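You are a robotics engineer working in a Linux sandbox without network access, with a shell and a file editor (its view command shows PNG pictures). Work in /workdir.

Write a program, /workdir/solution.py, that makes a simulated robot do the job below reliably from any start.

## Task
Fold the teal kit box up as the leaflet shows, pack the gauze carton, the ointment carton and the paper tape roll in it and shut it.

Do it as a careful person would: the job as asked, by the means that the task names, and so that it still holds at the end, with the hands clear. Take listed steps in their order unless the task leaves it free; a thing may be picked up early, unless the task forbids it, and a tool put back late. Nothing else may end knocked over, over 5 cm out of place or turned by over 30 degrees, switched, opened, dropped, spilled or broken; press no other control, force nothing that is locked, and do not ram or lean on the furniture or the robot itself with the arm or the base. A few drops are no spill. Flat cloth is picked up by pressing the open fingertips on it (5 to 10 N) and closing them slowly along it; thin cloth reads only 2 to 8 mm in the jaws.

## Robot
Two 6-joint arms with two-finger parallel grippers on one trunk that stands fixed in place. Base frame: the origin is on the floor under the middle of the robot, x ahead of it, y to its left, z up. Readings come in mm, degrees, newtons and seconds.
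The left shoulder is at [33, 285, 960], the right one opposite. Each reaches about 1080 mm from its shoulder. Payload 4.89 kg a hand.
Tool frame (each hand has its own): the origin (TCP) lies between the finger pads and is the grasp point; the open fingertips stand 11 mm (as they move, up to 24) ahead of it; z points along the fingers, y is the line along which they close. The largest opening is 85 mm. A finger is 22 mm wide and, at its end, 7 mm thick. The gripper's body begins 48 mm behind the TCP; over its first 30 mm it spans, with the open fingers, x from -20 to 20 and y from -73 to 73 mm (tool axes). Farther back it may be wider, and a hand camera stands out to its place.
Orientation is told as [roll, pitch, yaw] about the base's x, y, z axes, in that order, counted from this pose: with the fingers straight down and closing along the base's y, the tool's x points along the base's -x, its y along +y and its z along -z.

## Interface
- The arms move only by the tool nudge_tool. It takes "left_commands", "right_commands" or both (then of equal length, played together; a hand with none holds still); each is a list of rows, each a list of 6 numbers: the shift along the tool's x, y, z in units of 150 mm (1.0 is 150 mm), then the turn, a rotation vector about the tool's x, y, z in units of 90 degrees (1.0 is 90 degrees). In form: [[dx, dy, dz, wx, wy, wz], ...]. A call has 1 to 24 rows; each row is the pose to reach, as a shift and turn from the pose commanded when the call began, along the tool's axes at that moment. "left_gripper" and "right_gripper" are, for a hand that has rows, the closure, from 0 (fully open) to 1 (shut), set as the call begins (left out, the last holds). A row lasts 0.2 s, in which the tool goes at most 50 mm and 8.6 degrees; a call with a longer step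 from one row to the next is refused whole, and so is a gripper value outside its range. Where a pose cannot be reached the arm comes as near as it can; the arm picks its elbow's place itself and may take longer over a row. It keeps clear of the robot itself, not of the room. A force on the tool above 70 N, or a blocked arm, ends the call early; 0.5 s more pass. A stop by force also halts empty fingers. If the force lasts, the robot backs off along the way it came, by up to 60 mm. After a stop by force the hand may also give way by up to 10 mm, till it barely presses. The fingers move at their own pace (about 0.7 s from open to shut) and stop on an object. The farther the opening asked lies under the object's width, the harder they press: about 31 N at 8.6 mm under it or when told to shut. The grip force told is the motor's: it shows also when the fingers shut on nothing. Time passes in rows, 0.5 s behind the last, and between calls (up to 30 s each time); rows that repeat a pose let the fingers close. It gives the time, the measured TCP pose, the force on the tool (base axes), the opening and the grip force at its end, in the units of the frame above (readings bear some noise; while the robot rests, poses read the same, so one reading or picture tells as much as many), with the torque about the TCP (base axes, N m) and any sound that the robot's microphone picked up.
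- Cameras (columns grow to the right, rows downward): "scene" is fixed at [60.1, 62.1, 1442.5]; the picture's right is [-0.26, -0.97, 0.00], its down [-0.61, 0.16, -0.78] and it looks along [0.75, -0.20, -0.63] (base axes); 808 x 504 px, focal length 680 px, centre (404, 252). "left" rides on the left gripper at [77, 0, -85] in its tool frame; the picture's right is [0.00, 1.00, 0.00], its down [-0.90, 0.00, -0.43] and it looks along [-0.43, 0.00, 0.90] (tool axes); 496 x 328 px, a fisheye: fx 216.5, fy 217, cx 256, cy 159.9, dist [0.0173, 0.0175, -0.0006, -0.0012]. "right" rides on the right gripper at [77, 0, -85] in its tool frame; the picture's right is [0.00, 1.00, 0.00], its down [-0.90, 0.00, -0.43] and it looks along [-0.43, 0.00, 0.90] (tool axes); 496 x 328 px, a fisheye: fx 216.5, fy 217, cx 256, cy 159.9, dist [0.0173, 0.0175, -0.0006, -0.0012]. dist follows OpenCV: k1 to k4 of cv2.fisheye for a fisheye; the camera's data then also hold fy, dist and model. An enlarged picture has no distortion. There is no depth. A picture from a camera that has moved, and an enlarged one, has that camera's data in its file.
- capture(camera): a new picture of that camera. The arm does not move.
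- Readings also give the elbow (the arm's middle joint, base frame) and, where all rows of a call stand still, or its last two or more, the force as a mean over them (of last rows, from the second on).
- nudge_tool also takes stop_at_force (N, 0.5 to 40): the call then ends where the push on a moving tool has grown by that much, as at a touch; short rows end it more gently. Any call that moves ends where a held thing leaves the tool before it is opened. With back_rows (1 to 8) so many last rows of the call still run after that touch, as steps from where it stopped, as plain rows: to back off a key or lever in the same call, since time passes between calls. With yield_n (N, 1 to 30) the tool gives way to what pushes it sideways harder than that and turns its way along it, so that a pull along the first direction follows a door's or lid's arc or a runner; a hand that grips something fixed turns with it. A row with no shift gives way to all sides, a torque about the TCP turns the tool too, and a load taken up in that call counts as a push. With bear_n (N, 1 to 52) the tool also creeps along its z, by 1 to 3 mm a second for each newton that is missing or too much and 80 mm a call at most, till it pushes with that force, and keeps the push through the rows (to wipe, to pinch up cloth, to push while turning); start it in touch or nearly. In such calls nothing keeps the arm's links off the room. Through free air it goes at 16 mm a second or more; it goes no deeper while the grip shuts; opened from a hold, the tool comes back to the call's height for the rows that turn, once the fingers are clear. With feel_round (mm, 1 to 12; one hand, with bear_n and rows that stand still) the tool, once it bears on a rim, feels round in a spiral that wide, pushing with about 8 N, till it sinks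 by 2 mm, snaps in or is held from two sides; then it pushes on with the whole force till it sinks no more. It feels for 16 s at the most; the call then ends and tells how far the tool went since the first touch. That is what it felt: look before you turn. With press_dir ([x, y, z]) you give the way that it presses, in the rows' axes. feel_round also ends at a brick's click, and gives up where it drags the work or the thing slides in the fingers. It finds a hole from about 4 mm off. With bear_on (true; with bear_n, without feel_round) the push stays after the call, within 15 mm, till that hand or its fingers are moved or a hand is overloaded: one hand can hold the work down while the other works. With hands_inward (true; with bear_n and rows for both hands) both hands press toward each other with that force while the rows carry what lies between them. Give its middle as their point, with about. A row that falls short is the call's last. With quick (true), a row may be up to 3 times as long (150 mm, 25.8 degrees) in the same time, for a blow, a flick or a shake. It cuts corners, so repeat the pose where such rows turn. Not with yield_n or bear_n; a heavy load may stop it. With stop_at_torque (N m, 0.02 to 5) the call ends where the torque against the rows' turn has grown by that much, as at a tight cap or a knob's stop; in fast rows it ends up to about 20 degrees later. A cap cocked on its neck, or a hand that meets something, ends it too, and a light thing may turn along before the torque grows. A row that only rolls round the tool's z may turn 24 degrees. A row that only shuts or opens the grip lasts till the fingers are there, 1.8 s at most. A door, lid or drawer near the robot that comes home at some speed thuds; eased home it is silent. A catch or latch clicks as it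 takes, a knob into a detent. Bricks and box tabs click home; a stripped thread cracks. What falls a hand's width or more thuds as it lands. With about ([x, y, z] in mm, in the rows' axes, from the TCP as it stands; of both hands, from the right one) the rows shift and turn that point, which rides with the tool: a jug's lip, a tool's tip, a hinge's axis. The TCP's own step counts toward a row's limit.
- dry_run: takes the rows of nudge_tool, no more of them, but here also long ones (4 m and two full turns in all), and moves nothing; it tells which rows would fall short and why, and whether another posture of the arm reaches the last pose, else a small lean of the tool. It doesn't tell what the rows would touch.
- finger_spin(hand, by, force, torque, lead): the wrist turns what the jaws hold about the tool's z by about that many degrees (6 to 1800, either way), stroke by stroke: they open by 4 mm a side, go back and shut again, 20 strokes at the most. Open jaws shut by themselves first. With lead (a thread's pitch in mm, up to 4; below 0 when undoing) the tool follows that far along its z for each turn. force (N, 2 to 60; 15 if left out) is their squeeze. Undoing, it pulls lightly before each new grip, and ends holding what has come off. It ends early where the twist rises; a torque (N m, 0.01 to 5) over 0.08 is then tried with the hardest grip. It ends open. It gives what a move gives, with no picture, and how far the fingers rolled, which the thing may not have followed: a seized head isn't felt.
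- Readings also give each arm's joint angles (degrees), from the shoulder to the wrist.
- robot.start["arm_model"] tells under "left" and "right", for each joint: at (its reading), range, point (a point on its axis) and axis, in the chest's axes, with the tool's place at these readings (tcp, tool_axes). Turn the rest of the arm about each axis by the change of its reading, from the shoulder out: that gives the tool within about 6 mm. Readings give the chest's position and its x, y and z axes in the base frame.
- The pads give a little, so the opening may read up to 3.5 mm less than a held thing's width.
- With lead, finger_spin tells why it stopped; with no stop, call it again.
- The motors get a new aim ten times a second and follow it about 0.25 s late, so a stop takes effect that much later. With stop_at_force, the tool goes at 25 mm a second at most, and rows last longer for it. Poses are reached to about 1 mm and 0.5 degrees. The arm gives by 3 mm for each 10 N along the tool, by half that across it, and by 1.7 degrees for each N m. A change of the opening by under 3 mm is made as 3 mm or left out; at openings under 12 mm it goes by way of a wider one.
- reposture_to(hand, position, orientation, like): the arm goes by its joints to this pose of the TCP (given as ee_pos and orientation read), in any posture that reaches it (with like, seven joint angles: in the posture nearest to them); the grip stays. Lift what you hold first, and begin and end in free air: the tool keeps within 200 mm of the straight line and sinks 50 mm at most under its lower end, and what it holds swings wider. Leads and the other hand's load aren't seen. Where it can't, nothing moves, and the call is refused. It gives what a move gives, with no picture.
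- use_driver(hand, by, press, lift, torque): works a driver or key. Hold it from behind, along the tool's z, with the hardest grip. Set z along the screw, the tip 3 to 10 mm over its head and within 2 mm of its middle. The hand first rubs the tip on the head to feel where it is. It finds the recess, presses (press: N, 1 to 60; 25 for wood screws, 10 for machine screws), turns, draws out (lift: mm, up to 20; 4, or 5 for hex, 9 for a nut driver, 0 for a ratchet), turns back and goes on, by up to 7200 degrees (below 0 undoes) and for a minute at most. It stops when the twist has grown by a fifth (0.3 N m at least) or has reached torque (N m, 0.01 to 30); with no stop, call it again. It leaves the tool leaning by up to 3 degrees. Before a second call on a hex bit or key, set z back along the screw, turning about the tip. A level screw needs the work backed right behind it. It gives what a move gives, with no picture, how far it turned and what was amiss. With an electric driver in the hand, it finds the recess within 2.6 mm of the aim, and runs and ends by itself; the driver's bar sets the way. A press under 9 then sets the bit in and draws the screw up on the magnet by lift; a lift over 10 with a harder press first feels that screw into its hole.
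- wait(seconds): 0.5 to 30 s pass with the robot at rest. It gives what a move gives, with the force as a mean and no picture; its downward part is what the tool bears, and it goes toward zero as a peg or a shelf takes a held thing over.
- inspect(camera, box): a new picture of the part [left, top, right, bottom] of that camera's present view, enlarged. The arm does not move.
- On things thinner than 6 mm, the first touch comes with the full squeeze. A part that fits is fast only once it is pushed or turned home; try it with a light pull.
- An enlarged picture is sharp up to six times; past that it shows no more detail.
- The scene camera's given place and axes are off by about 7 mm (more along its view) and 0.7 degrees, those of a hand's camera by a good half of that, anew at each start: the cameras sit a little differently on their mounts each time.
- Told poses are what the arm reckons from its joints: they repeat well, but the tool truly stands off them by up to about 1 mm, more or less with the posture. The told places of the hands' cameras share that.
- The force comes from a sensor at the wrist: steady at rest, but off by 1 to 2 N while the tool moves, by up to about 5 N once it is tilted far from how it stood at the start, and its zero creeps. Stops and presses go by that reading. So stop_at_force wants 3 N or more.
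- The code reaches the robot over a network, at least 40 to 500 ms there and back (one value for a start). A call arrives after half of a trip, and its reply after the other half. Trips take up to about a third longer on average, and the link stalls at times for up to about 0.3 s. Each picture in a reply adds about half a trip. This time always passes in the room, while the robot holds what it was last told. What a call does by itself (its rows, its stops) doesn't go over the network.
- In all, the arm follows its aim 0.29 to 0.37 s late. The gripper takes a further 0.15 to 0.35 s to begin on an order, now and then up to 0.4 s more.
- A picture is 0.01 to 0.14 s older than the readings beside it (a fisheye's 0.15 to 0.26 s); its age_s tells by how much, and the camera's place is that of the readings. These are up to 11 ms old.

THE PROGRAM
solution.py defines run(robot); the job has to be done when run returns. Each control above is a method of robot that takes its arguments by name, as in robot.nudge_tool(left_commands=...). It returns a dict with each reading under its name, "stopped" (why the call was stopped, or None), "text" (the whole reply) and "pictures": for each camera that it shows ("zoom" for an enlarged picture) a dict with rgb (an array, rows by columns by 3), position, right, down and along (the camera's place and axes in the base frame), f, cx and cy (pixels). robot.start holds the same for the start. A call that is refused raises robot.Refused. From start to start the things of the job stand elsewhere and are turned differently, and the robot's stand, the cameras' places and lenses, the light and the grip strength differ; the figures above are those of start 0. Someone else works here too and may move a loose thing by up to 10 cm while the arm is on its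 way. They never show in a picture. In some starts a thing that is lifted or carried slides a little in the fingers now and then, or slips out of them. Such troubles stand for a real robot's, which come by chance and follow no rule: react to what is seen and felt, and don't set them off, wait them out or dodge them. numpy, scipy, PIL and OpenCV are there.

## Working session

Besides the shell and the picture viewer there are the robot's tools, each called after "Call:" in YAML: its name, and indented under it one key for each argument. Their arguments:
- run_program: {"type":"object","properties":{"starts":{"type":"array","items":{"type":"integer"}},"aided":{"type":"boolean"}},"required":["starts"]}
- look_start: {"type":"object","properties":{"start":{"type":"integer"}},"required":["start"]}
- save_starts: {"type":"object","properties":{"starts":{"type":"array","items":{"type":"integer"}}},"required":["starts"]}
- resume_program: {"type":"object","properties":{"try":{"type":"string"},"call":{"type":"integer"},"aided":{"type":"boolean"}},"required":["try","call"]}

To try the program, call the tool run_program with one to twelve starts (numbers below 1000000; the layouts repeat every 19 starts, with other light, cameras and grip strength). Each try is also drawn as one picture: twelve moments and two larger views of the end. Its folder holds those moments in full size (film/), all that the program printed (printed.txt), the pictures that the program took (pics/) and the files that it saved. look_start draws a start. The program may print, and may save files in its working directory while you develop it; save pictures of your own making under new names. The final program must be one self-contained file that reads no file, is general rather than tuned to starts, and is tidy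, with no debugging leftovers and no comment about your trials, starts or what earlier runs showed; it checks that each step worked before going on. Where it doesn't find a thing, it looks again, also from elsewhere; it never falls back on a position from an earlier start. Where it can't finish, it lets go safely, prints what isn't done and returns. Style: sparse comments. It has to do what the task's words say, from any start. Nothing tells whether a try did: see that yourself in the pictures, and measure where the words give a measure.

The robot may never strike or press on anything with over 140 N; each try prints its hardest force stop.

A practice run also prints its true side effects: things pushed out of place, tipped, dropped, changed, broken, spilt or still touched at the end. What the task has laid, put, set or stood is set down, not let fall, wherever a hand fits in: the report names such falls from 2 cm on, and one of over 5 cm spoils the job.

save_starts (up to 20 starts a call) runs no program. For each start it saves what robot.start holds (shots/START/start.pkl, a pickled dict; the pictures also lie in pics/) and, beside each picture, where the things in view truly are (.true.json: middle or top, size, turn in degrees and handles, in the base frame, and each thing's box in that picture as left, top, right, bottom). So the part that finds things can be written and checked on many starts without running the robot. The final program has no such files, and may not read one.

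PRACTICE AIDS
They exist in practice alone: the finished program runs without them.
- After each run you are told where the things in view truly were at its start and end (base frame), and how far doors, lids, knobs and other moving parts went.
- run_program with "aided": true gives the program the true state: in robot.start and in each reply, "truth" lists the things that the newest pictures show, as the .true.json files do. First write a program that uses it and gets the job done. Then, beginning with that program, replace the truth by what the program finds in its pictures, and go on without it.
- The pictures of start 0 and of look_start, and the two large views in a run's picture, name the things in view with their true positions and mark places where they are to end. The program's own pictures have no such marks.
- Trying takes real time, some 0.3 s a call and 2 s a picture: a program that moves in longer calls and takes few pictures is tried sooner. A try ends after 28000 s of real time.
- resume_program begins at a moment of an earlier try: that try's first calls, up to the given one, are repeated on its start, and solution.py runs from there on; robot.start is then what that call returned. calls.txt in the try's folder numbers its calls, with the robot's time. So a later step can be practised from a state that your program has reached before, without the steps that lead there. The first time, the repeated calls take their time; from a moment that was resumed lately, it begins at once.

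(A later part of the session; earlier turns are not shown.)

```bash
cd /workdir && ls && wc -l sol/*.py && cat mk.py && cat sol/p1_geom.py sol/p2_arm.py
```

```text
arm.py
dev.py
exp
geo.py
kin.py
lib0.py
mk.py
mont.py
pics
runs
shots
sol
solution.py
start0
t_fit.py
t_ov.py
t_plan.py
t_res.py
t_st.py
t_sv.py
t_why.py
tb.py
   70 sol/d_hooks.py
  182 sol/p1_geom.py
  119 sol/p2_arm.py
  247 sol/p3_view.py
  160 sol/p4_room.py
  206 sol/p5_rig.py
  372 sol/p6_ways.py
  216 sol/p7_bench.py
  381 sol/p8_job.py
 1953 total
import sys,glob,pickle
# mk.py main.py [RUN CALL]  -> solution.py
s=''.join(open(p).read() for p in sorted(glob.glob('sol/p[1-8]*.py')))+open('sol/d_hooks.py').read()
if len(sys.argv)>2:
    S=pickle.load(open(glob.glob(f'runs/{sys.argv[2]}*/states.pkl')[0],'rb')); s+=f'\nSTATE={S[int(sys.argv[3])]!r}\nFIRST={sys.argv[3]}\n'
else: s+='\nSTATE=None\nFIRST=0\n'
s+='''
def run(robot):
    import traceback
    r=Spy(robot); j=Job(r); r.n+=FIRST
    if STATE: restore(j,STATE)
    try:
'''+''.join('        '+l+'\n' for l in sys.argv[1].split(';;'))+'''    except Exception: print(traceback.format_exc()[-500:]); robot.capture(camera='scene')
    STATES[r.n]=plain(dump(j)); pickle.dump(STATES,open('states.pkl','wb')); print('#',r.n,'end',{short(k):round(v) for k,v in true_angles(j.box).items()})
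'''
open('solution.py','w').write(s)
"""Folds the kit box up from its blank, packs it and shuts it.

Card can only be lifted from below, so the blank is worked with one side over the table's front edge.
Box axes: x toward that edge, y toward the lid, z up from the table; they are left-handed where the
blank lies the other way round. Lengths are in mm, angles in degrees, poses are 4 x 4 matrices.
"""
import itertools

import cv2
import numpy as np
from scipy.spatial.transform import Rotation

X, Y, Z = np.eye(3)
DOWN = np.diag([-1.0, 1.0, -1.0])
HANDS = ('left', 'right')
OTHER = {'left': 'right', 'right': 'left'}


class Failed(Exception):
    """A step could not be done."""


class NoWay(Failed):
    """No motion was found; nothing has moved."""


# ---------------------------------------------------------------- geometry

def rot(vector):
    return cv2.Rodrigues(np.radians(np.asarray(vector, float)))[0]


def rotvec(R):
    return np.degrees(Rotation.from_matrix(R).as_rotvec())


def frame(R=np.eye(3), p=(0, 0, 0)):
    T = np.eye(4)
    T[:3, :3], T[:3, 3] = R, p
    return T


def apply(T, points):
    return np.asarray(points, float) @ T[:3, :3].T + T[:3, 3]


def shifted(T, by):
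    return frame(T[:3, :3], T[:3, 3] + by)


def heading(v):
    return np.degrees(np.arctan2(v[1], v[0]))


def wrap(angle, period=360):
    return (angle + period / 2) % period - period / 2


def unit(v):
    return v / np.maximum(np.linalg.norm(v, axis=-1, keepdims=True), 1e-9)


def grid(*axes):
    return np.array(list(itertools.product(*axes)), float)


def span(first, last, step):
    return np.linspace(first, last, max(2, int(np.ceil(abs(last - first) / step)) + 1))


def blend(A, B, t):
    R = A[:3, :3] @ rot(t * rotvec(A[:3, :3].T @ B[:3, :3]))
    return frame(R, A[:3, 3] + t * (B[:3, 3] - A[:3, 3]))


def gap(A, B):
    """Distance and angle between two poses."""
    cos = (np.trace(A[:3, :3].T @ B[:3, :3]) - 1) / 2
    return np.linalg.norm(A[:3, 3] - B[:3, 3]), np.degrees(np.arccos(np.clip(cos, -1, 1)))


def block(T, low, high):
    """An obstacle: the pose of its middle and its half sizes."""
    low, high = np.asarray(low, float), np.asarray(high, float)
    return T @ frame(p=(low + high) / 2), (high - low) / 2


# ---------------------------------------------------------------- the box

SKIN = 1.4  # half the card's thickness


def strip(y0, y1, x0, x1=None):
    x1 = x1 or x0
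    return [(-x0, y0), (x0, y0), (x1, y1), (-x1, y1)]


def lay_out():
    """Panel name: (parent, outline in the flat blank, whose first edge is the crease)."""
    panels = {
        'base': (None, strip(-74, 74, 91.5)),
        'front': ('base', strip(-74, -122, 91.5)),
        'top': ('front', strip(-122, -129, 88)),
        'inner': ('top', strip(-129, -174, 88, 86)),
        'back': ('base', strip(74, 122, 91.5)),
        'lid': ('back', strip(122, 260, 87.2)),
        'flap': ('lid', strip(260, 300, 82, 71)),
    }
    for side, sign in (('near', 1), ('far', -1)):
        for name, parent, outline in (
                ('side', 'base', [(91.5, -70.7), (91.5, 70.7), (139.5, 70.7), (139.5, -70.7)]),
                ('front ear', side + ' side', [(94, -70.7), (137.5, -70.7), (137.5, -110), (128, -130), (94, -130)]),
                ('back ear', side + ' side', [(95, 70.7), (137.6, 70.7), (137.6, 106), (128, 126), (95, 126)]),
                ('wing', 'lid', [(87.2, 254), (87.2, 128.5), (96, 131.5), (104, 138), (115, 151), (127, 171),
                                 (127, 237.5)])):
            panels[f'{side} {name}'] = (parent, [(sign * x, y) for x, y in outline])
    return panels


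class Panel:
    def __init__(self, parent, outline):
        self.parent = parent
        self.corners = np.c_[np.array(outline, float), np.zeros(len(outline))]
        self.ends = np.roll(self.corners, -1, axis=0)
        normals = np.cross(unit(self.ends - self.corners), Z)
        self.normals = normals * np.sign(np.sum(normals * (self.corners - self.corners.mean(0)), 1))[:, None]
        self.limits = np.sum(self.normals * self.corners, 1)
        self.out = -self.normals[0]
        self.axis = np.cross(self.out, Z)
        self.length = np.ptp(self.corners @ self.out)
        self.low, self.high = self.corners.min(0) - SKIN * Z, self.corners.max(0) + SKIN * Z

    def holds(self, points, rim=0.0):
        return (points @ self.normals.T - self.limits).max(-1) < rim

    def bent(self, angle):
        R = rot(angle * self.axis)
        return frame(R, self.corners[0] - R @ self.corners[0])


PANELS = {name: Panel(*data) for name, data in lay_out().items()}
NAMES = list(PANELS)


def family(name):
    """A panel and all that hang on it."""
    return [name] + [n for child in NAMES if PANELS[child].parent == name for n in family(child)]


def panel_frame(name, angles):
    """From flat coordinates to box axes."""
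    panel = PANELS[name]
    return panel_frame(panel.parent, angles) @ panel.bent(angles.get(name, 0.0)) if panel.parent else frame(p=SKIN * Z)


def card(angles, names=NAMES):
    """Panels as obstacles, in box axes."""
    return [block(panel_frame(n, angles), PANELS[n].low, PANELS[n].high) for n in names]


def moved_blocks(T, blocks):
    return [(T @ pose, half) for pose, half in blocks]


class Box:
    def __init__(self, T, angles=None):
        self.T = T
        self.angles = dict.fromkeys(NAMES[1:], 0.0) | (angles or {})
        self.frames = {name: T @ panel_frame(name, self.angles) for name in NAMES}

    def moved(self, shift=(0, 0, 0), yaw=0.0, angles=None):
        return Box(frame(rot(yaw * Z) @ self.T[:3, :3], self.T[:3, 3] + shift), self.angles | (angles or {}))

    def corners(self, names=NAMES):
        return np.vstack([apply(self.frames[n], PANELS[n].corners) for n in names])


def in_room(T, poses):
    """Tool poses given in the axes T, which may be mirrored, as poses in the room."""
    return T @ np.asarray(poses) @ np.diag([1, np.sign(np.linalg.det(T)), 1, 1])


# ---------------------------------------------------------------- the arms

ARM_BASE = np.array([60.0, 420.0, 960.0])
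MIRROR = {'left': np.array([1.0, 1, 1]), 'right': np.array([1.0, -1, 1])}
UPPER, FORE, OFFSET, LINK, TOOL = 425.0, 392.0, 134.0, 100.0, 242.0
JOINT_LOW = np.array([-100.0, -90, 5, -60, 15, -172])
JOINT_HIGH = np.array([100.0, 108, 160, 268, 165, 172])
WIDEST = 85.0


def dot(a, b):
    return np.einsum('...i,...i', a, b)


def joints(hand, T):
    """Joint angles for tool poses, elbow up; the elbow's angle is negative beyond reach."""
    x, z = T[..., :3, 0] * MIRROR[hand], T[..., :3, 2] * MIRROR[hand]
    wrist = T[..., :3, 3] * MIRROR[hand] - TOOL * z - ARM_BASE
    pan = np.arctan2(wrist[..., 1], wrist[..., 0]) + np.arcsin(
        OFFSET / np.maximum(OFFSET, np.hypot(wrist[..., 0], wrist[..., 1])))
    out = np.stack([np.cos(pan), np.sin(pan), 0 * pan], -1)
    across = np.cross(Z, out)
    link = unit(np.cross(z, across))
    tip = wrist - LINK * link
    r, h = dot(tip, out), tip[..., 2]
    cos = (r * r + h * h - UPPER ** 2 - FORE ** 2) / (2 * UPPER * FORE)
    elbow = np.arccos(np.clip(cos, -1, 1))
    shoulder = np.arctan2(r, h) - np.arctan2(FORE * np.sin(elbow), UPPER + FORE * np.cos(elbow))
    pitch = np.arctan2(-link[..., 2], dot(link, out))
    return np.degrees(np.stack([
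        -pan, shoulder, elbow - np.maximum(cos - 1, 0), shoulder + elbow - pitch,
        np.arccos(np.clip(-dot(z, across), -1, 1)), np.arctan2(dot(x, np.cross(z, link)), -dot(x, link))], -1))


ARM_RADII = np.array([78.0] * 2 + [66.0] * 2 + [52.0] * 4 + [64.0] * 3 + [46.0] * 5 + [46.0] * 8)
UPPER_ARM = 11  # this many of the arm's balls reach from its base to its elbow


def chain(hand, q):
    """Tool poses for joint angles, and the middles of balls that cover the arm."""
    pan, shoulder, elbow, bend, tilt, spin = np.moveaxis(np.radians(q)[..., None], -2, 0)
    out = np.cos(pan) * X - np.sin(pan) * Y
    across = np.cross(Z, out)
    upper = UPPER * (np.sin(shoulder) * out + np.cos(shoulder) * Z)
    fore = FORE * (np.sin(shoulder + elbow) * out + np.cos(shoulder + elbow) * Z)
    link = np.cos(shoulder + elbow - bend) * out - np.sin(shoulder + elbow - bend) * Z
    z = -across * np.cos(tilt) - np.cross(link, across) * np.sin(tilt)
    x = np.cross(z, link) * np.sin(spin) - link * np.cos(spin)
    end = upper + fore
    wrist = end - OFFSET * across + LINK * link
    balls = ([0 * out + h * Z for h in (-120, 0)] + [-d * across for d in (70, 145)]
             + [t * upper - 138 * across for t in (0.2, 0.4, 0.6, 0.8)] + [upper - d * across for d in (140, 70, 0)]
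             + [upper + t * fore - 7 * across for t in (0.2, 0.36, 0.52, 0.68, 0.84)]
             + [end - d * across for d in (-10, 55)] + [wrist - d * link for d in (115, 55)]
             + [wrist + d * z for d in (-15, 25, 65, 105)])
    x, z = x * MIRROR[hand], z * MIRROR[hand]
    T = np.zeros(x.shape[:-1] + (4, 4))
    T[..., :3, :] = np.stack([x, np.cross(z, x), z, (wrist + ARM_BASE) * MIRROR[hand] + TOOL * z], -1)
    T[..., 3, 3] = 1
    return T, (np.stack(balls, -2) + ARM_BASE) * MIRROR[hand]


def tip_lead(opening):
    """How far the fingertips stand ahead of the TCP."""
    return 24 - 13 * (opening / WIDEST) ** 2


PADS = 12  # this many of the gripper's balls cover the finger pads


def gripper_balls(opening):
    g, t = opening / 2, tip_lead(opening)
    pads = [(x, s * (g + y), t - z, r) for s in (-1, 1) for x in (-6, 6)
            for y, z, r in ((3, 5, 5), (3.5, 17, 5.5), (7, 31, 6.5))]
    links = [(x, s * y, z, 11) for s in (-1, 1) for x in (-9, 9)
             for y, z in ((g + 14, t - 50), (0.6 * g + 38, -46), (0.3 * g + 52, -64), (0.2 * g + 38, -82))]
    body = [(0, 0, -62 + (opening < 20) * 20, 20), (0, 0, -105, 42), (77, 0, -89, 24), (-50, 0, -105, 27)]
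    return np.array(pads + links + body, float)


def carried(poses, balls):
    """The middles of balls that ride with the tool."""
    return np.einsum('...ij,kj->...ki', poses[..., :3, :3], balls[:, :3]) + poses[..., None, :3, 3]


def clearance(middles, radii, blocks):
    """How far balls stay from obstacles."""
    least = np.full(middles.shape[:-2], 500.0)
    for T, half in blocks:
        out = np.abs((middles - T[:3, 3]) @ T[:3, :3]) - half
        beyond = np.maximum(out, 0)
        least = np.minimum(least, (np.sqrt(dot(beyond, beyond)) + np.minimum(out.max(-1), 0) - radii).min(-1))
    return least


def ball_gaps(a, ra, b, rb):
    square = dot(a, a)[..., :, None] + dot(b, b)[..., None, :] - 2 * a @ np.swapaxes(b, -1, -2)
    return (np.sqrt(np.maximum(square, 0)) - ra[:, None] - rb).min((-1, -2))


class Posture:
    """One arm along a path: the balls that cover it, gripper first."""

    def __init__(self, hand, poses, opening, load=()):
        grip = np.array([*gripper_balls(opening), *load])
        self.balls = np.concatenate([carried(poses, grip), chain(hand, joints(hand, poses))[1]], -2)
        self.radii = np.r_[grip[:, 3], ARM_RADII]
        self.gripper = len(grip)

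    def own_room(self):
        """Clearance of hand and wrist from the own upper arm and from the trunk."""
        moving, upper = np.r_[PADS:self.gripper, -6:0], slice(self.gripper, self.gripper + UPPER_ARM)
        balls, radii = self.balls[..., moving, :], self.radii[moving]
        return np.minimum(ball_gaps(balls, radii, self.balls[..., upper, :], self.radii[upper]),
                          (balls[..., 0] - radii).min(-1) - 150)

    def room(self, blocks, first=0):
        """Clearance from obstacles, of the balls from the given one on."""
        return clearance(self.balls[..., first:, :], self.radii[first:], blocks)
```

```bash
cd /workdir && cat sol/p5_rig.py sol/p6_ways.py
```

```text
# ---------------------------------------------------------------- moving

REST = np.array([-15.0, -8, 92, 84, 90, 0])


class Slipped(Failed):
    """A held thing left the fingers."""


class Rig:
    """The robot's controls, in poses of the room."""

    def __init__(self, robot):
        self.robot, self.reading = robot, robot.start
        self.aim = {h: self.pose(h) for h in HANDS}
        self.target = dict(self.aim)
        self.opening = {h: min(self.width(h), WIDEST) for h in HANDS}
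        self.load = {h: () for h in HANDS}
        self.heard = ''
        self.errors = {camera: np.zeros(6) for camera in ('scene', *HANDS)}
        self.first_pose = dict(self.aim)
        self.first_view = {c: self.view(c, robot.start['pictures'].get(c) or robot.capture(camera=c)['pictures'][c])
                           for c in self.errors}

    def pose(self, hand):
        R = Rotation.from_euler('xyz', self.reading[hand + '_orientation'], degrees=True).as_matrix()
        return frame(R @ DOWN, self.reading[hand + '_ee_pos'])

    def force(self, hand):
        return np.array(self.reading[hand + '_force'], float)

    def width(self, hand):
        return self.reading[hand + '_grip_width']

    def holds(self, hand):
        return self.reading[hand + '_grip_force'] > 5

    def note(self, reply):
        self.reading = reply
        self.heard += ' '.join(line for line in reply['text'].splitlines() if line.startswith('heard'))
        return reply

    def wait(self, seconds):
        self.note(self.robot.wait(seconds=seconds))

    def view(self, camera, picture):
        arms = [Posture(h, self.pose(h), min(self.width(h), WIDEST), self.load[h]) for h in HANDS]
        balls = np.vstack([np.c_[arm.balls, arm.radii + 3] for arm in arms])
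        return View(camera, picture, self.pose(camera)[:3, :3] if camera in HANDS else np.eye(3), self.errors, balls)

    def look(self, camera, points=None):
        """A picture; with points, enlarged on them, or None where they are out of sight."""
        if points is None:
            return self.view(camera, self.robot.capture(camera=camera)['pictures'][camera])
        lens = self.first_view[camera]
        if camera in HANDS:
            points = apply(self.first_pose[camera] @ np.linalg.inv(self.pose(camera)), points)
        pixels = lens.project(points)
        pixels = pixels[lens.inside(pixels)]
        if len(pixels) < 4:
            return None
        size = lens.size
        middle, half = (pixels.max(0) + pixels.min(0)) / 2, np.ptp(pixels, axis=0) / 2 + 12
        if (half > 0.36 * size).any():
            return self.look(camera)
        half = size * max((half / size).max(), 0.125)
        middle = np.clip(middle, half, size - half)
        reply = self.robot.inspect(camera=camera, box=[int(v) for v in (*(middle - half), *(middle + half))])
        return self.view(camera, reply['pictures']['zoom'])

    def rows(self, keys, step, turn):
        """Key poses of both hands, filled in so that no step is too long, each with its key's number."""
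        rows, last = [], self.aim
        for number, key in enumerate(keys):
            count = max(1, *(int(np.ceil(np.max(np.divide(gap(last[h], key[h]), (step, turn))))) for h in HANDS))
            rows += [(number, {h: blend(last[h], key[h], (k + 1) / count) for h in HANDS}) for k in range(count)]
            last = key
        return rows

    def move(self, paths, step=10.0, turn=6.0, rest=0, grip=None, **options):
        """Takes the hands through their poses together; a hand without a path keeps its target."""
        paths = {h: np.reshape(paths.get(h, self.target[h]), (-1, 4, 4)) for h in HANDS}
        keys = [{h: p[min(k, len(p) - 1)] for h, p in paths.items()} for k in range(max(map(len, paths.values())) + rest)]
        self.target = dict(keys[-1])
        self.opening.update(grip or {})
        grips = {h + '_gripper': float(1 - opening / WIDEST) for h, opening in (grip or {}).items()}
        rows, stops = self.rows(keys, step, turn), 0
        while rows:
            part, rows = rows[:24], rows[24:]
            commands = {}
            for h in HANDS:
                steps = [np.linalg.inv(self.aim[h]) @ row[h] for _, row in part]
                commands[h + '_commands'] = [[*(S[:3, 3] / 150), *(rotvec(S[:3, :3]) / 90)] for S in steps]
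            stop = self.note(self.robot.nudge_tool(**commands, **grips, **options))['stopped']
            self.aim, grips = dict(part[-1][1]), {}
            if not stop:
                continue
            self.aim = {h: self.pose(h) for h in HANDS}
            stops += 1
            if 'left the tool' in stop and not any(map(len, self.load.values())) and stops < 5:
                done = int(stop.split('row ')[1].split()[0].strip(':,'))
                rows = self.rows(keys[part[min(done, len(part)) - 1][0]:], step, turn)
                continue
            self.target = dict(self.aim)
            if 'as was asked' in stop:
                return True
            raise (Slipped if 'left the tool' in stop else Failed)(stop.split(';')[0])
        return False

    def grip(self, hand, opening):
        if abs(opening - self.opening[hand]) > 0.5:
            self.move({}, rest=4, grip={hand: opening})

    def settle(self, hands=HANDS):
        """In free air: the measured pose is what has been commanded."""
        for hand in hands:
            self.aim[hand] = self.pose(hand)
            distance, angle = gap(self.aim[hand], self.target[hand])
            if distance > 20 or angle > 6:
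                self.target[hand] = self.aim[hand]
                raise Failed(f'the {hand} hand did not get to its place')

    def posture(self, hand, poses=None):
        return Posture(hand, self.target[hand] if poses is None else poses, self.opening[hand], self.load[hand])

    def route(self, hand, start, goal, other, blocks):
        """A path from pose to pose, straight or by the joints, that keeps clear of the blocks and the other arm."""
        other = self.posture(OTHER[hand], other)

        def room(poses):
            arm = self.posture(hand, poses)
            return np.minimum(np.minimum(arm.room(blocks), arm.own_room()),
                              ball_gaps(arm.balls, arm.radii, other.balls, other.radii) - 10)

        first, last = room(np.array([start, goal]))
        for poses in trial_paths(hand, start, goal) if last > -3 else ():
            away = np.linalg.norm(poses[:, None, :3, 3] - [start[:3, 3], goal[:3, 3]], axis=-1)
            if (room(poses) >= np.minimum(22, ([first - 4, last - 4] + 0.15 * away).min(1))).all():
                return thinned(poses)
        return None

    def travel(self, goals, blocks, openings=None, step=48):
        """Brings the hands to their goals, one after the other; one that is in the way goes to rest first."""
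        for hand, opening in (openings or {}).items():
            self.grip(hand, min(opening, self.opening[hand]))
        for hand in HANDS:
            idle, other = hand not in goals, OTHER[hand]
            if idle and other in goals:
                arms = self.posture(hand), self.posture(other, goals[other])
                if ball_gaps(arms[0].balls, arms[0].radii, arms[1].balls, arms[1].radii) < 130:
                    goals = goals | {hand: chain(hand, REST)[0]}
        goals = [(h, T) for h, T in goals.items() if max(gap(self.target[h], T)) > 0.5]
        asides = [[]] + [[(h, chain(h, REST)[0])] for h in HANDS]
        asides += [asides[1] + asides[2], asides[2] + asides[1]]
        named = dict(goals)
        for aside, order in itertools.product(asides, itertools.permutations(goals)):
            poses, legs = dict(self.target), []
            for hand, goal in aside + list(order):
                path = self.route(hand, poses[hand], goal, poses[OTHER[hand]], blocks)
                if path is None:
                    break
                poses[hand] = goal
                legs.append((hand, path))
            else:
                for hand, path in legs:
                    self.move({hand: path}, step=step, turn=8.4, rest=2)
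                    self.settle([hand])
                for hand, opening in (openings or {}).items():
                    self.grip(hand, opening)
                return
        raise NoWay(f"no free way for the {' and '.join(named)} hand")


def trial_paths(hand, start, goal):
    """Paths within the joints' ranges, the plainest first."""
    ends = joints(hand, np.array([start, goal]))
    low, high = np.minimum(JOINT_LOW, ends.min(0)) - 2, np.maximum(JOINT_HIGH, ends.max(0)) + 2
    count = int(np.max(np.divide(gap(start, goal), (12, 3)))) + 2
    straight = np.array([blend(start, goal, t) for t in np.linspace(0, 1, count)])
    q = joints(hand, straight)
    if ((q > low) & (q < high)).all() and np.abs(np.diff(q, axis=0)).max() < 8:
        yield straight[1:]
    random = np.random.default_rng(0)
    lifts = sorted(itertools.product((0, 50, 110, 190), repeat=2), key=sum)
    for k in range(120):
        up = lifts[k] if k < len(lifts) else lifts[random.integers(len(lifts))]
        lifted = joints(hand, np.array([shifted(start, up[0] * Z), shifted(goal, up[1] * Z)]))
        lifted[:, 2] = np.maximum(lifted[:, 2], np.minimum(ends[:, 2], 15))
        via = [] if k < len(lifts) else [lifted.mean(0) + random.normal([0, -10, -5, -10, 0, 0], 15)]
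        stations = np.array([ends[0], lifted[0], *via, lifted[1], ends[1]])
        if ((stations > low) & (stations < high)).all():
            yield chain(hand, np.vstack([
                np.linspace(a, b, int(np.max(np.abs(b - a) * [1, 1, 1, 0.6, 0.6, 0.3]) / 1.5) + 2)[1:]
                for a, b in zip(stations, stations[1:])]))[0]


def thinned(poses):
    """As few of the poses as keep each step within one row."""
    kept = [poses[0]]
    for pose, following in zip(poses, poses[1:]):
        distance, angle = gap(kept[-1], following)
        if distance > 42 or angle > 8:
            kept.append(pose)
    return np.array(kept + [poses[-1]])


# ---------------------------------------------------------------- choosing among ways to do a move

NEVER = 1e3


def strain(room, comfort):
    return np.where(room < 0, NEVER, 10 * np.clip(1 - room / comfort, 0, 1) ** 2)


class Ways:
    """Ways for one hand to do a move. Make turns a choice into the stages of a path, in the work's axes;
    the last entry of a choice is its cost. The gripper keeps off the blocks; its pads may meet the touched."""

    def __init__(self, make, choices, blocks=(), touched=(), opening=0.0, load=()):
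        self.make, self.opening, self.load, self.blocks = make, opening, load, list(blocks)
        paths = np.array([np.concatenate(make(*choice[:-1])) for choice in choices])
        grip = np.array([*gripper_balls(opening), *load])
        balls = carried(paths, grip)
        costs = (np.array([choice[-1] for choice in choices], float)
                 + strain(clearance(balls, grip[:, 3], blocks).min(1), 6) / 2
                 + strain(clearance(balls[..., PADS:, :], grip[PADS:, 3], touched).min(1), 10) / 2)
        good = np.flatnonzero(costs < NEVER / 2)
        self.choices, self.costs = [choices[k][:-1] for k in good], costs[good]
        self.paths = paths[good][:, np.unique(np.linspace(0, paths.shape[1] - 1, 9).round().astype(int))]

    def rated(self, hand, T, walls, keep):
        """The best of them for this hand: their costs, their choices, and the arm's balls on the way."""
        poses = in_room(T, self.paths)
        q = joints(hand, poses)
        slack = np.minimum(q - JOINT_LOW, JOINT_HIGH - q).min((1, 2), initial=NEVER)
        costs = self.costs + strain(slack, 20) + NEVER * (np.abs(np.diff(q[..., 5])) > 150).any(1)
        best = [k for k in np.argsort(costs)[:keep] if costs[k] < NEVER]
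        arm = Posture(hand, poses[best], self.opening, self.load)
        tall = [b for b in moved_blocks(T, self.blocks) if b[0][2, 3] > T[2, 3] + 70]
        costs = (costs[best] + strain(arm.own_room().min(1), 40) + strain(arm.room(walls).min(1), 25)
                 + strain(arm.room(tall, arm.gripper).min(1), 25))
        order = [k for k in np.argsort(costs) if costs[k] < NEVER]
        return (costs[order], [self.choices[best[k]] for k in order],
                arm.balls[order][:, :, PADS - 2:], arm.radii[PADS - 2:])


def choose(T, walls, worker, helper=None, hands=HANDS, keep=80):
    """The cost of the easiest way to do a move, the working hand, and the choices for it and the helping hand."""
    best = (NEVER, None, None, None)
    for hand in hands:
        costs, choices, balls, radii = worker.rated(hand, T, walls, keep)
        if not choices or costs[0] >= best[0]:
            continue
        if helper is None:
            best = (costs[0], hand, choices[0], None)
            continue
        other_costs, other_choices, others, other_radii = helper.rated(OTHER[hand], T, walls, 3 * keep)
        for cost, choice, arm in zip(costs, choices, balls):
            count = np.searchsorted(other_costs, best[0] - cost - 0.3)
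            if count == 0:
                break
            gaps = np.full(count, 500.0)
            for pose in arm[::2]:
                near = np.flatnonzero(gaps > 0)
                gaps[near] = np.minimum(gaps[near], ball_gaps(pose, radii, others[near], other_radii).min(1))
            totals = cost + other_costs[:count] + strain(gaps - 4, 30)
            if totals.min() < best[0]:
                best = (totals.min(), hand, choice, other_choices[totals.argmin()])
    return best


# ---------------------------------------------------------------- the moves, in box axes

EDGE = 46.0  # where the table's edge runs under the box
TABLE_TOP = [block(np.eye(4), (-600, -900, -30), (EDGE, 900, 0))]
WALL_TOP = 50.8
PRELOAD = 5.0  # a finger that is sent this far into the card presses with about 15 N
FINGER = grid((-11, 11), (-7, 7), np.arange(-30, 0.1))  # the edges of the shut fingers, from the middle of their tip
SPINS = range(0, 360, 30)


def tilt(spin, lean_x=0.0, lean_y=0.0):
    """Fingers down, the camera to -x at spin 0; the wrist leans toward +x and +y."""
    return rot([-lean_y, lean_x, 0]) @ rot(spin * Z) @ DOWN


def tool(point, R, anchor=(0, 0, 24)):
    return frame(R, np.asarray(point, float) - R @ anchor)


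def standing(point, R):
    """Shut fingers that stand on a level face at this point."""
    return tool(np.asarray(point, float) - (FINGER @ R[2]).min() * Z, R)


def touching(name, angles, R, spot):
    """Shut fingers that touch a panel's outer face, their tip behind this spot of it."""
    F = panel_frame(name, angles)
    points = FINGER @ R.T @ F[:3, :3]
    reach = points[PANELS[name].holds(points + spot), 2].max()
    return tool(apply(F, spot - (SKIN + reach) * Z), R)


def raised(pose, height):
    return frame(pose[:3, :3], [*pose[:2, 3], height])


def swept(angles, name, last):
    """All panels as obstacles, one of them on its way to this angle."""
    still = [n for n in NAMES if n not in family(name)]
    return card(angles, still) + [b for a in span(angles[name], last, 30) for b in card(angles | {name: a}, family(name))]


def beside(angles, name):
    """The table and the panels that stay still while this one is folded."""
    return TABLE_TOP + card(angles, [n for n in NAMES if n not in family(name) + [PANELS[name].parent]])


def leans(most, step=10):
    steps = np.arange(-most, most + 1, step)
    return [(x, y) for x in steps for y in steps if np.hypot(x, y) <= most + 1]


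def press_ways(spots, blocks, most=30, strokes=(np.eye(4),)):
    """A shut finger comes down on one of the spots (x, y, z, cost), and may drag the card by these motions.
    Stages: above, touching, dragging."""
    def make(x, y, z, spin, lean_x, lean_y):
        pose = standing((x, y, z), tilt(spin, lean_x, lean_y))
        return [raised(pose, 115)], [pose], [stroke @ pose for stroke in strokes]

    choices = [(x, y, z, spin, *lean, cost + np.hypot(*lean) / 20)
               for x, y, z, cost in spots for spin in SPINS for lean in leans(most, most / 2)]
    level = spots[0][2]
    tall = [b for b in blocks if b[0][2, 3] + np.abs(b[0][2, :3]) @ b[1] > level + 6]
    return Ways(make, choices, tall, TABLE_TOP)


def look_ways(target, distance, most=30):
    """The hand's camera gets the target into the clear part of its picture."""
    def make(spin, lean_x, lean_y):
        return [[tool(target, tilt(spin, lean_x, lean_y), np.array([77, 0, -85]) + distance * unit(np.array([-0.1, 0, 1])))]]

    return Ways(make, [(spin, *lean, np.hypot(*lean) / 20) for spin in SPINS for lean in leans(most, most / 2)])


def on_card(*spots):
    return [(x, y, 2 * SKIN, cost) for x, y, cost in spots]


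def flip_ways(angles, name, bend, y):
    """A finger takes a side or a wing from below and folds it over. Stages: above, in, up, back, out."""
    panel = PANELS[name]
    out = panel.out
    flat = angles[name] < 45
    first = angles[name] - 18 if not flat else -12 if out[0] > 0 else np.degrees(np.arcsin(29 / panel.length))
    spot = panel.corners[0] * X + (panel.length - 12) * out + y * Y

    def make(spin, lean, sideways):
        def at(angle):
            R = rot(out[0] * (lean - np.interp(angle, (75, 165), (0, 25))) * Y) @ tilt(spin, 0, sideways)
            return touching(name, angles | {name: angle}, R, spot)

        start, back = at(first), [at(a) for a in span(bend - 10, 55, 20)]
        outside = shifted(start, (38 if flat else 8) * out)
        return ([raised(outside, 115)], [outside], [start], [at(a) for a in span(first, bend, 12)[1:]], back,
                [raised(back[-1], 115)])

    usual = 45 if out[0] > 0 else 35
    choices = [(spin, lean, sideways, abs(wrap(spin, 180)) / 25 + abs(lean - usual) / 5 + abs(sideways) / 20)
               for spin in SPINS for lean in (usual - 8, usual, usual + 8) for sideways in (-30, -15, 0, 15, 30)]
    return Ways(make, choices, beside(angles, name))


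def seesaw_ways(angles, name, bend, y):
    """Both open fingertips rock the blank over the table's edge, so that its far side rises.
    Stages: above, down on the card, tilted, flat again, out."""
    parent, pivot = PANELS[name].parent, EDGE * X
    anchor = (0, 0, tip_lead(WIDEST))

    def make(spin, sideways):
        R = tilt(spin, 0, sideways)
        corner = 11 * np.sin(np.radians(abs(sideways)))

        def on(back):
            F = panel_frame(parent, angles | {'back': back, 'lid': 0})
            return tool(apply(F, [EDGE - 13, y, SKIN + corner]), R, anchor)

        def rocked(angle, depth):
            return shifted(frame(rot(angle * Y), pivot) @ frame(p=-pivot) @ on(0), -depth * Z)

        risen = angles['back'] + angles['lid'] + 20 if parent == 'lid' and angles['back'] > 8 else 0
        way = [on(a) for a in np.linspace(risen, 0, 8)]
        return ([raised(way[0], way[0][2, 3] + 90)], [shifted(way[0], 12 * Z), *way, rocked(0, 3)],
                [rocked(7, 3), rocked(14, 3)], [rocked(7, 4), rocked(-2, 8)], [rocked(0, -20), rocked(0, -100)])

    choices = [(spin, sideways, abs(sideways) / 8) for spin in (90, 270) for sideways in (-20, -10, 0, 10, 20)]
    flat = angles | {'back': 0, 'lid': 0}
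    tall = [b for b in swept(flat, name, bend) if b[0][2, 3] > 8]
    return Ways(make, choices, tall, opening=WIDEST)


def ear_ways(angles, name, bend):
    """An upright finger sweeps an ear round into the tray. Stages as for a side."""
    panel = PANELS[name]
    spot = np.array([np.sign(panel.corners[0, 0]) * 104, panel.corners[0, 1] + 37 * panel.out[1], 0])

    def make(spin, lean_x, lean_y):
        def at(angle):
            return touching(name, angles | {name: angle}, tilt(spin, lean_x, lean_y), spot)

        first = angles[name] - 25
        start, back = at(first), [at(a) for a in span(bend - 10, 60, 20)]
        return ([raised(start, 115)], [start], [start], [at(a) for a in span(first, bend, 15)[1:]], back,
                [raised(back[-1], 115)])

    choices = [(spin, *lean, np.hypot(*lean) / 12) for spin in SPINS for lean in leans(20)]
    return Ways(make, choices, beside(angles, name), card(angles, [panel.parent]))


def lift_ways(angles, name, bend):
    """A finger that lies nearly level lifts a wall or the flap by its overhanging end. Stages as for a side."""
    panel = PANELS[name]
    spot = np.array([64, 284, 0]) if name == 'flap' else np.array([76, 74 * panel.out[1], 0]) + 32 * panel.out

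    def make(spin, lean, sideways):
        def at(angle):
            return touching(name, angles | {name: angle}, rot(sideways * Z) @ tilt(spin, lean), spot)

        start, back = at(min(angles[name], 60) - 16), [at(a) for a in span(bend - 10, 10, 20)]
        outside, off = shifted(start, 60 * X), shifted(back[-1], 70 * X)
        return ([raised(outside, 115)], [outside], [start], [at(a) for a in span(angles[name] - 10, bend, 12)], back,
                [off, raised(off, 115)])

    choices = [(spin, lean, turn * panel.out[1], (spin == 0) + abs(lean - 60) / 5 + turn / 8)
               for spin in (0, 180) for lean in (54, 60, 68) for turn in (0, 12, 24)]
    return Ways(make, choices, beside(angles, name))


ROLL_OPENING = 40.0


def roll_ways(angles):
    """One finger of the half open gripper pushes the front wall up and its inner wall over and down.
    Stages: above, up and over, down, pinch, out."""
    lead = tip_lead(ROLL_OPENING)

    def make(spin, lean_x):
        side = 1 if spin == 0 else -1

        def at(y, z, lean=0.0, off=27):
            R = rot(lean * X) @ tilt(spin, lean_x)
            return tool((0, y, z + 11 * np.sin(np.radians(abs(lean_x)))), R, (0, side * off, lead))

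        def polar(y, z, radius, angle):
            return y + radius * np.sin(np.radians(angle)), z + radius * np.cos(np.radians(angle))

        first = np.clip(angles['front'] - 14, 25, 60)
        up = [at(*polar(-75.4, SKIN, r, a - 90), 35) for a, r in zip(np.linspace(first, 90, 6), np.linspace(70, 90, 6))]
        over = [at(*polar(*polar(*polar(-74, 49.4, 7, 0.7 * a), SKIN, a - 90), 34, a), 35 * (1 - a / 80))
                for a in range(0, 81, 10)]
        outside = shifted(up[0], -40 * Y)
        return ([raised(outside, 130)], [outside, *up, *over], [at(-58.5, z, off=0) for z in (48, 8)],
                [at(y, 7, off=0) for y in (-63.4, -67.5, -70.5)], [at(-69, 7, off=0), at(-69, 90, off=0)])

    choices = [(spin, lean, abs(lean) / 4) for spin in (0, 180) for lean in (-20, -10, 0, 10, 20)]
    return Ways(make, choices, beside(angles, 'front'), opening=ROLL_OPENING)


FRONT_FINGER = grid((-11, 11), (0,), np.arange(-30, 0.1, 2))
FRONT_FINGER = np.vstack([FRONT_FINGER + d * Y for d in (-3.5, 3.5)])


def shut_ways(angles):
    """From the near side, one finger of the open gripper swings the lid over, while the other comes to lie
    behind the back wall and keeps it upright. Stages: above, in, up, over, flap in, down, home, out."""
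    def make(spin, lean, turn):
        side = 1 if spin == 180 else -1
        tip = np.array([0, 46 * side, tip_lead(WIDEST)])

        def at(wall, lid, x, roll, behind=None):
            R = rot(-roll * X) @ rot(turn * Z) @ tilt(spin, lean)
            F = panel_frame('lid', {'back': wall, 'lid': lid})
            pusher, backer = ((FRONT_FINGER - d * tip * Y) @ R.T + x * X for d in (0, 2))
            point = apply(F, [x, 122, -SKIN - (pusher[pusher[:, 0] < 88.6] @ F[:3, 2]).max()])
            along = 80
            if behind is not None:
                along = (75.4 + behind - backer[backer[:, 0] < 92, 1].min() - point[1]) / F[1, 1]
            return tool(point + along * F[:3, 1], R, tip)

        def rising(total):
            return at(0.62 * total, 0.38 * total, np.interp(total, (20, 70), (74, 70)), np.interp(total, (0, 90), (20, 45)))

        def lowering(lid, behind=0):
            return at(90, lid, 70, min(45, 105 - lid), behind)

        start = at(-3, 0, 74, 20)
        outside = shifted(start, 60 * X)
        return ([raised(outside, 115)], [outside, start], [rising(t) for t in range(0, 121, 8)],
                [rising(128), rising(136), lowering(52, 4), lowering(56, 1), lowering(62)],
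                [lowering(a) for a in (61, 60, 66, 72, 78)], [lowering(a) for a in range(80, 93, 2)],
                [shifted(lowering(92), 70 * Z)])

    choices = [(spin, lean, turn, (spin == 0) + abs(lean - 60) / 2 + abs(turn) / 2)
               for spin in (0, 180) for lean in (55, 60, 65) for turn in (0,)]
    return Ways(make, choices, TABLE_TOP + card(angles, ['near side']), opening=WIDEST)


def guide_ways(angles):
    """A shut finger holds the tray by the top of its front wall and guides the flap in behind it.
    Stages: above, holding, leaning back, upright again, out."""
    def make(x, spin, lean_x):
        def at(lean, y=-63, up=0):
            R = rot(lean * X) @ tilt(spin, lean_x)
            height = WALL_TOP + (75.4 + y) * np.tan(np.radians(lean)) + 7 * np.sin(np.radians(abs(lean_x)))
            return tool((x, y, height + up), R, (-11, 0, 24))

        return ([at(5, up=60)], [at(5)], [at(15), at(30), at(40)], [at(20), at(5)], [at(5, -72, 6), at(5, -110, 60)])

    choices = [(x, 90, lean, abs(x) / 10 + abs(lean) / 3) for x in (-20, 0) for lean in (-20, -10, 0, 10)]
    raised_lid = [b for total in (90, 104) for b in card(angles | {'back': 0.62 * total, 'lid': 0.38 * total}, family('lid'))]
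    return Ways(make, choices, raised_lid)


def carry_ways(angles, motions):
    """The gripper takes the tray by its front wall and slides it by these motions. Stages: above, down, along."""
    def make(spin, lean):
        pose = standing((0, -70.5, 15), tilt(spin, lean))
        return [raised(pose, 115)], [pose], [motion @ pose for motion in motions]

    return Ways(make, [(spin, lean, abs(lean) / 6) for spin in (0, 180) for lean in (-30, -15, 0, 15, 30)], opening=35)


def push_ways(distance):
    """A finger pushes the shut box onto the table. Stages: above, down, along."""
    def make(spin, lean):
        R = tilt(spin, lean)
        pose = shifted(standing((93, 0, 14), R), -(FINGER @ R[0]).min() * X)
        outside = shifted(pose, 15 * X)
        return [raised(outside, 115)], [outside], [shifted(pose, -distance * X)]

    return Ways(make, [(spin, lean, abs(lean - 10) / 10) for spin in (0, 90, 180, 270) for lean in (5, 15, 30)])


class Grasp:
    """How an item is held: across its width or its length, the fingers leaning about the line they close along."""

    def __init__(self, name, turn, lean):
        length, width, self.height = SIZES[name]
        self.name, self.turn, self.lean = name, turn, lean
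        self.width = length if turn else width
        lead = tip_lead(self.width)
        sin, cos = np.sin(np.radians(abs(lean))), np.cos(np.radians(lean))
        self.tool = tool((0, 0, 3 + 7 * cos + 11 * sin), tilt(0, lean), (0, 0, lead - 7))
        balls = item_balls(name)
        self.load = np.c_[apply(np.linalg.inv(frame(rot(turn * Z)) @ self.tool), balls[:, :3]), balls[:, 3]]

    def ways(self, places, blocks, opening, load=()):
        """To the item at one of the places (x, y, z, yaw, cost), in the item's own axes. Stages: above, down."""
        def make(x, y, z, yaw):
            pose = frame(rot((yaw + self.turn) * Z), (x, y, z)) @ self.tool
            return [shifted(pose, (80 - z) * Z)], [shifted(pose, 40 * Z), shifted(pose, 20 * Z), pose]

        return Ways(make, places, blocks, opening=opening, load=load)

    def taking(self, blocks):
        """The jaws turn a carton that lies askew between them."""
        askew = {GAUZE: (0, -12, 12), OINTMENT: (0, -15, 15, -30, 30, -42, 42), TAPE: range(0, 180, 20)}[self.name]
        places = [(0, 0, 0, yaw + half, 0 if self.name == TAPE else abs(yaw) / 3) for yaw in askew for half in (0, 180)]
        return self.ways(places, blocks, WIDEST if self.name != TAPE else 75.0)

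    def putting(self, places, blocks):
        return self.ways(places, blocks, self.width + 8, self.load)


def grasps(name):
    return [Grasp(name, turn, lean) for lean in (0, -15, 15, -30, 30, -42, 42, -52, 52)
            for turn in ((0, 90) if name == GAUZE else (0,))]
```

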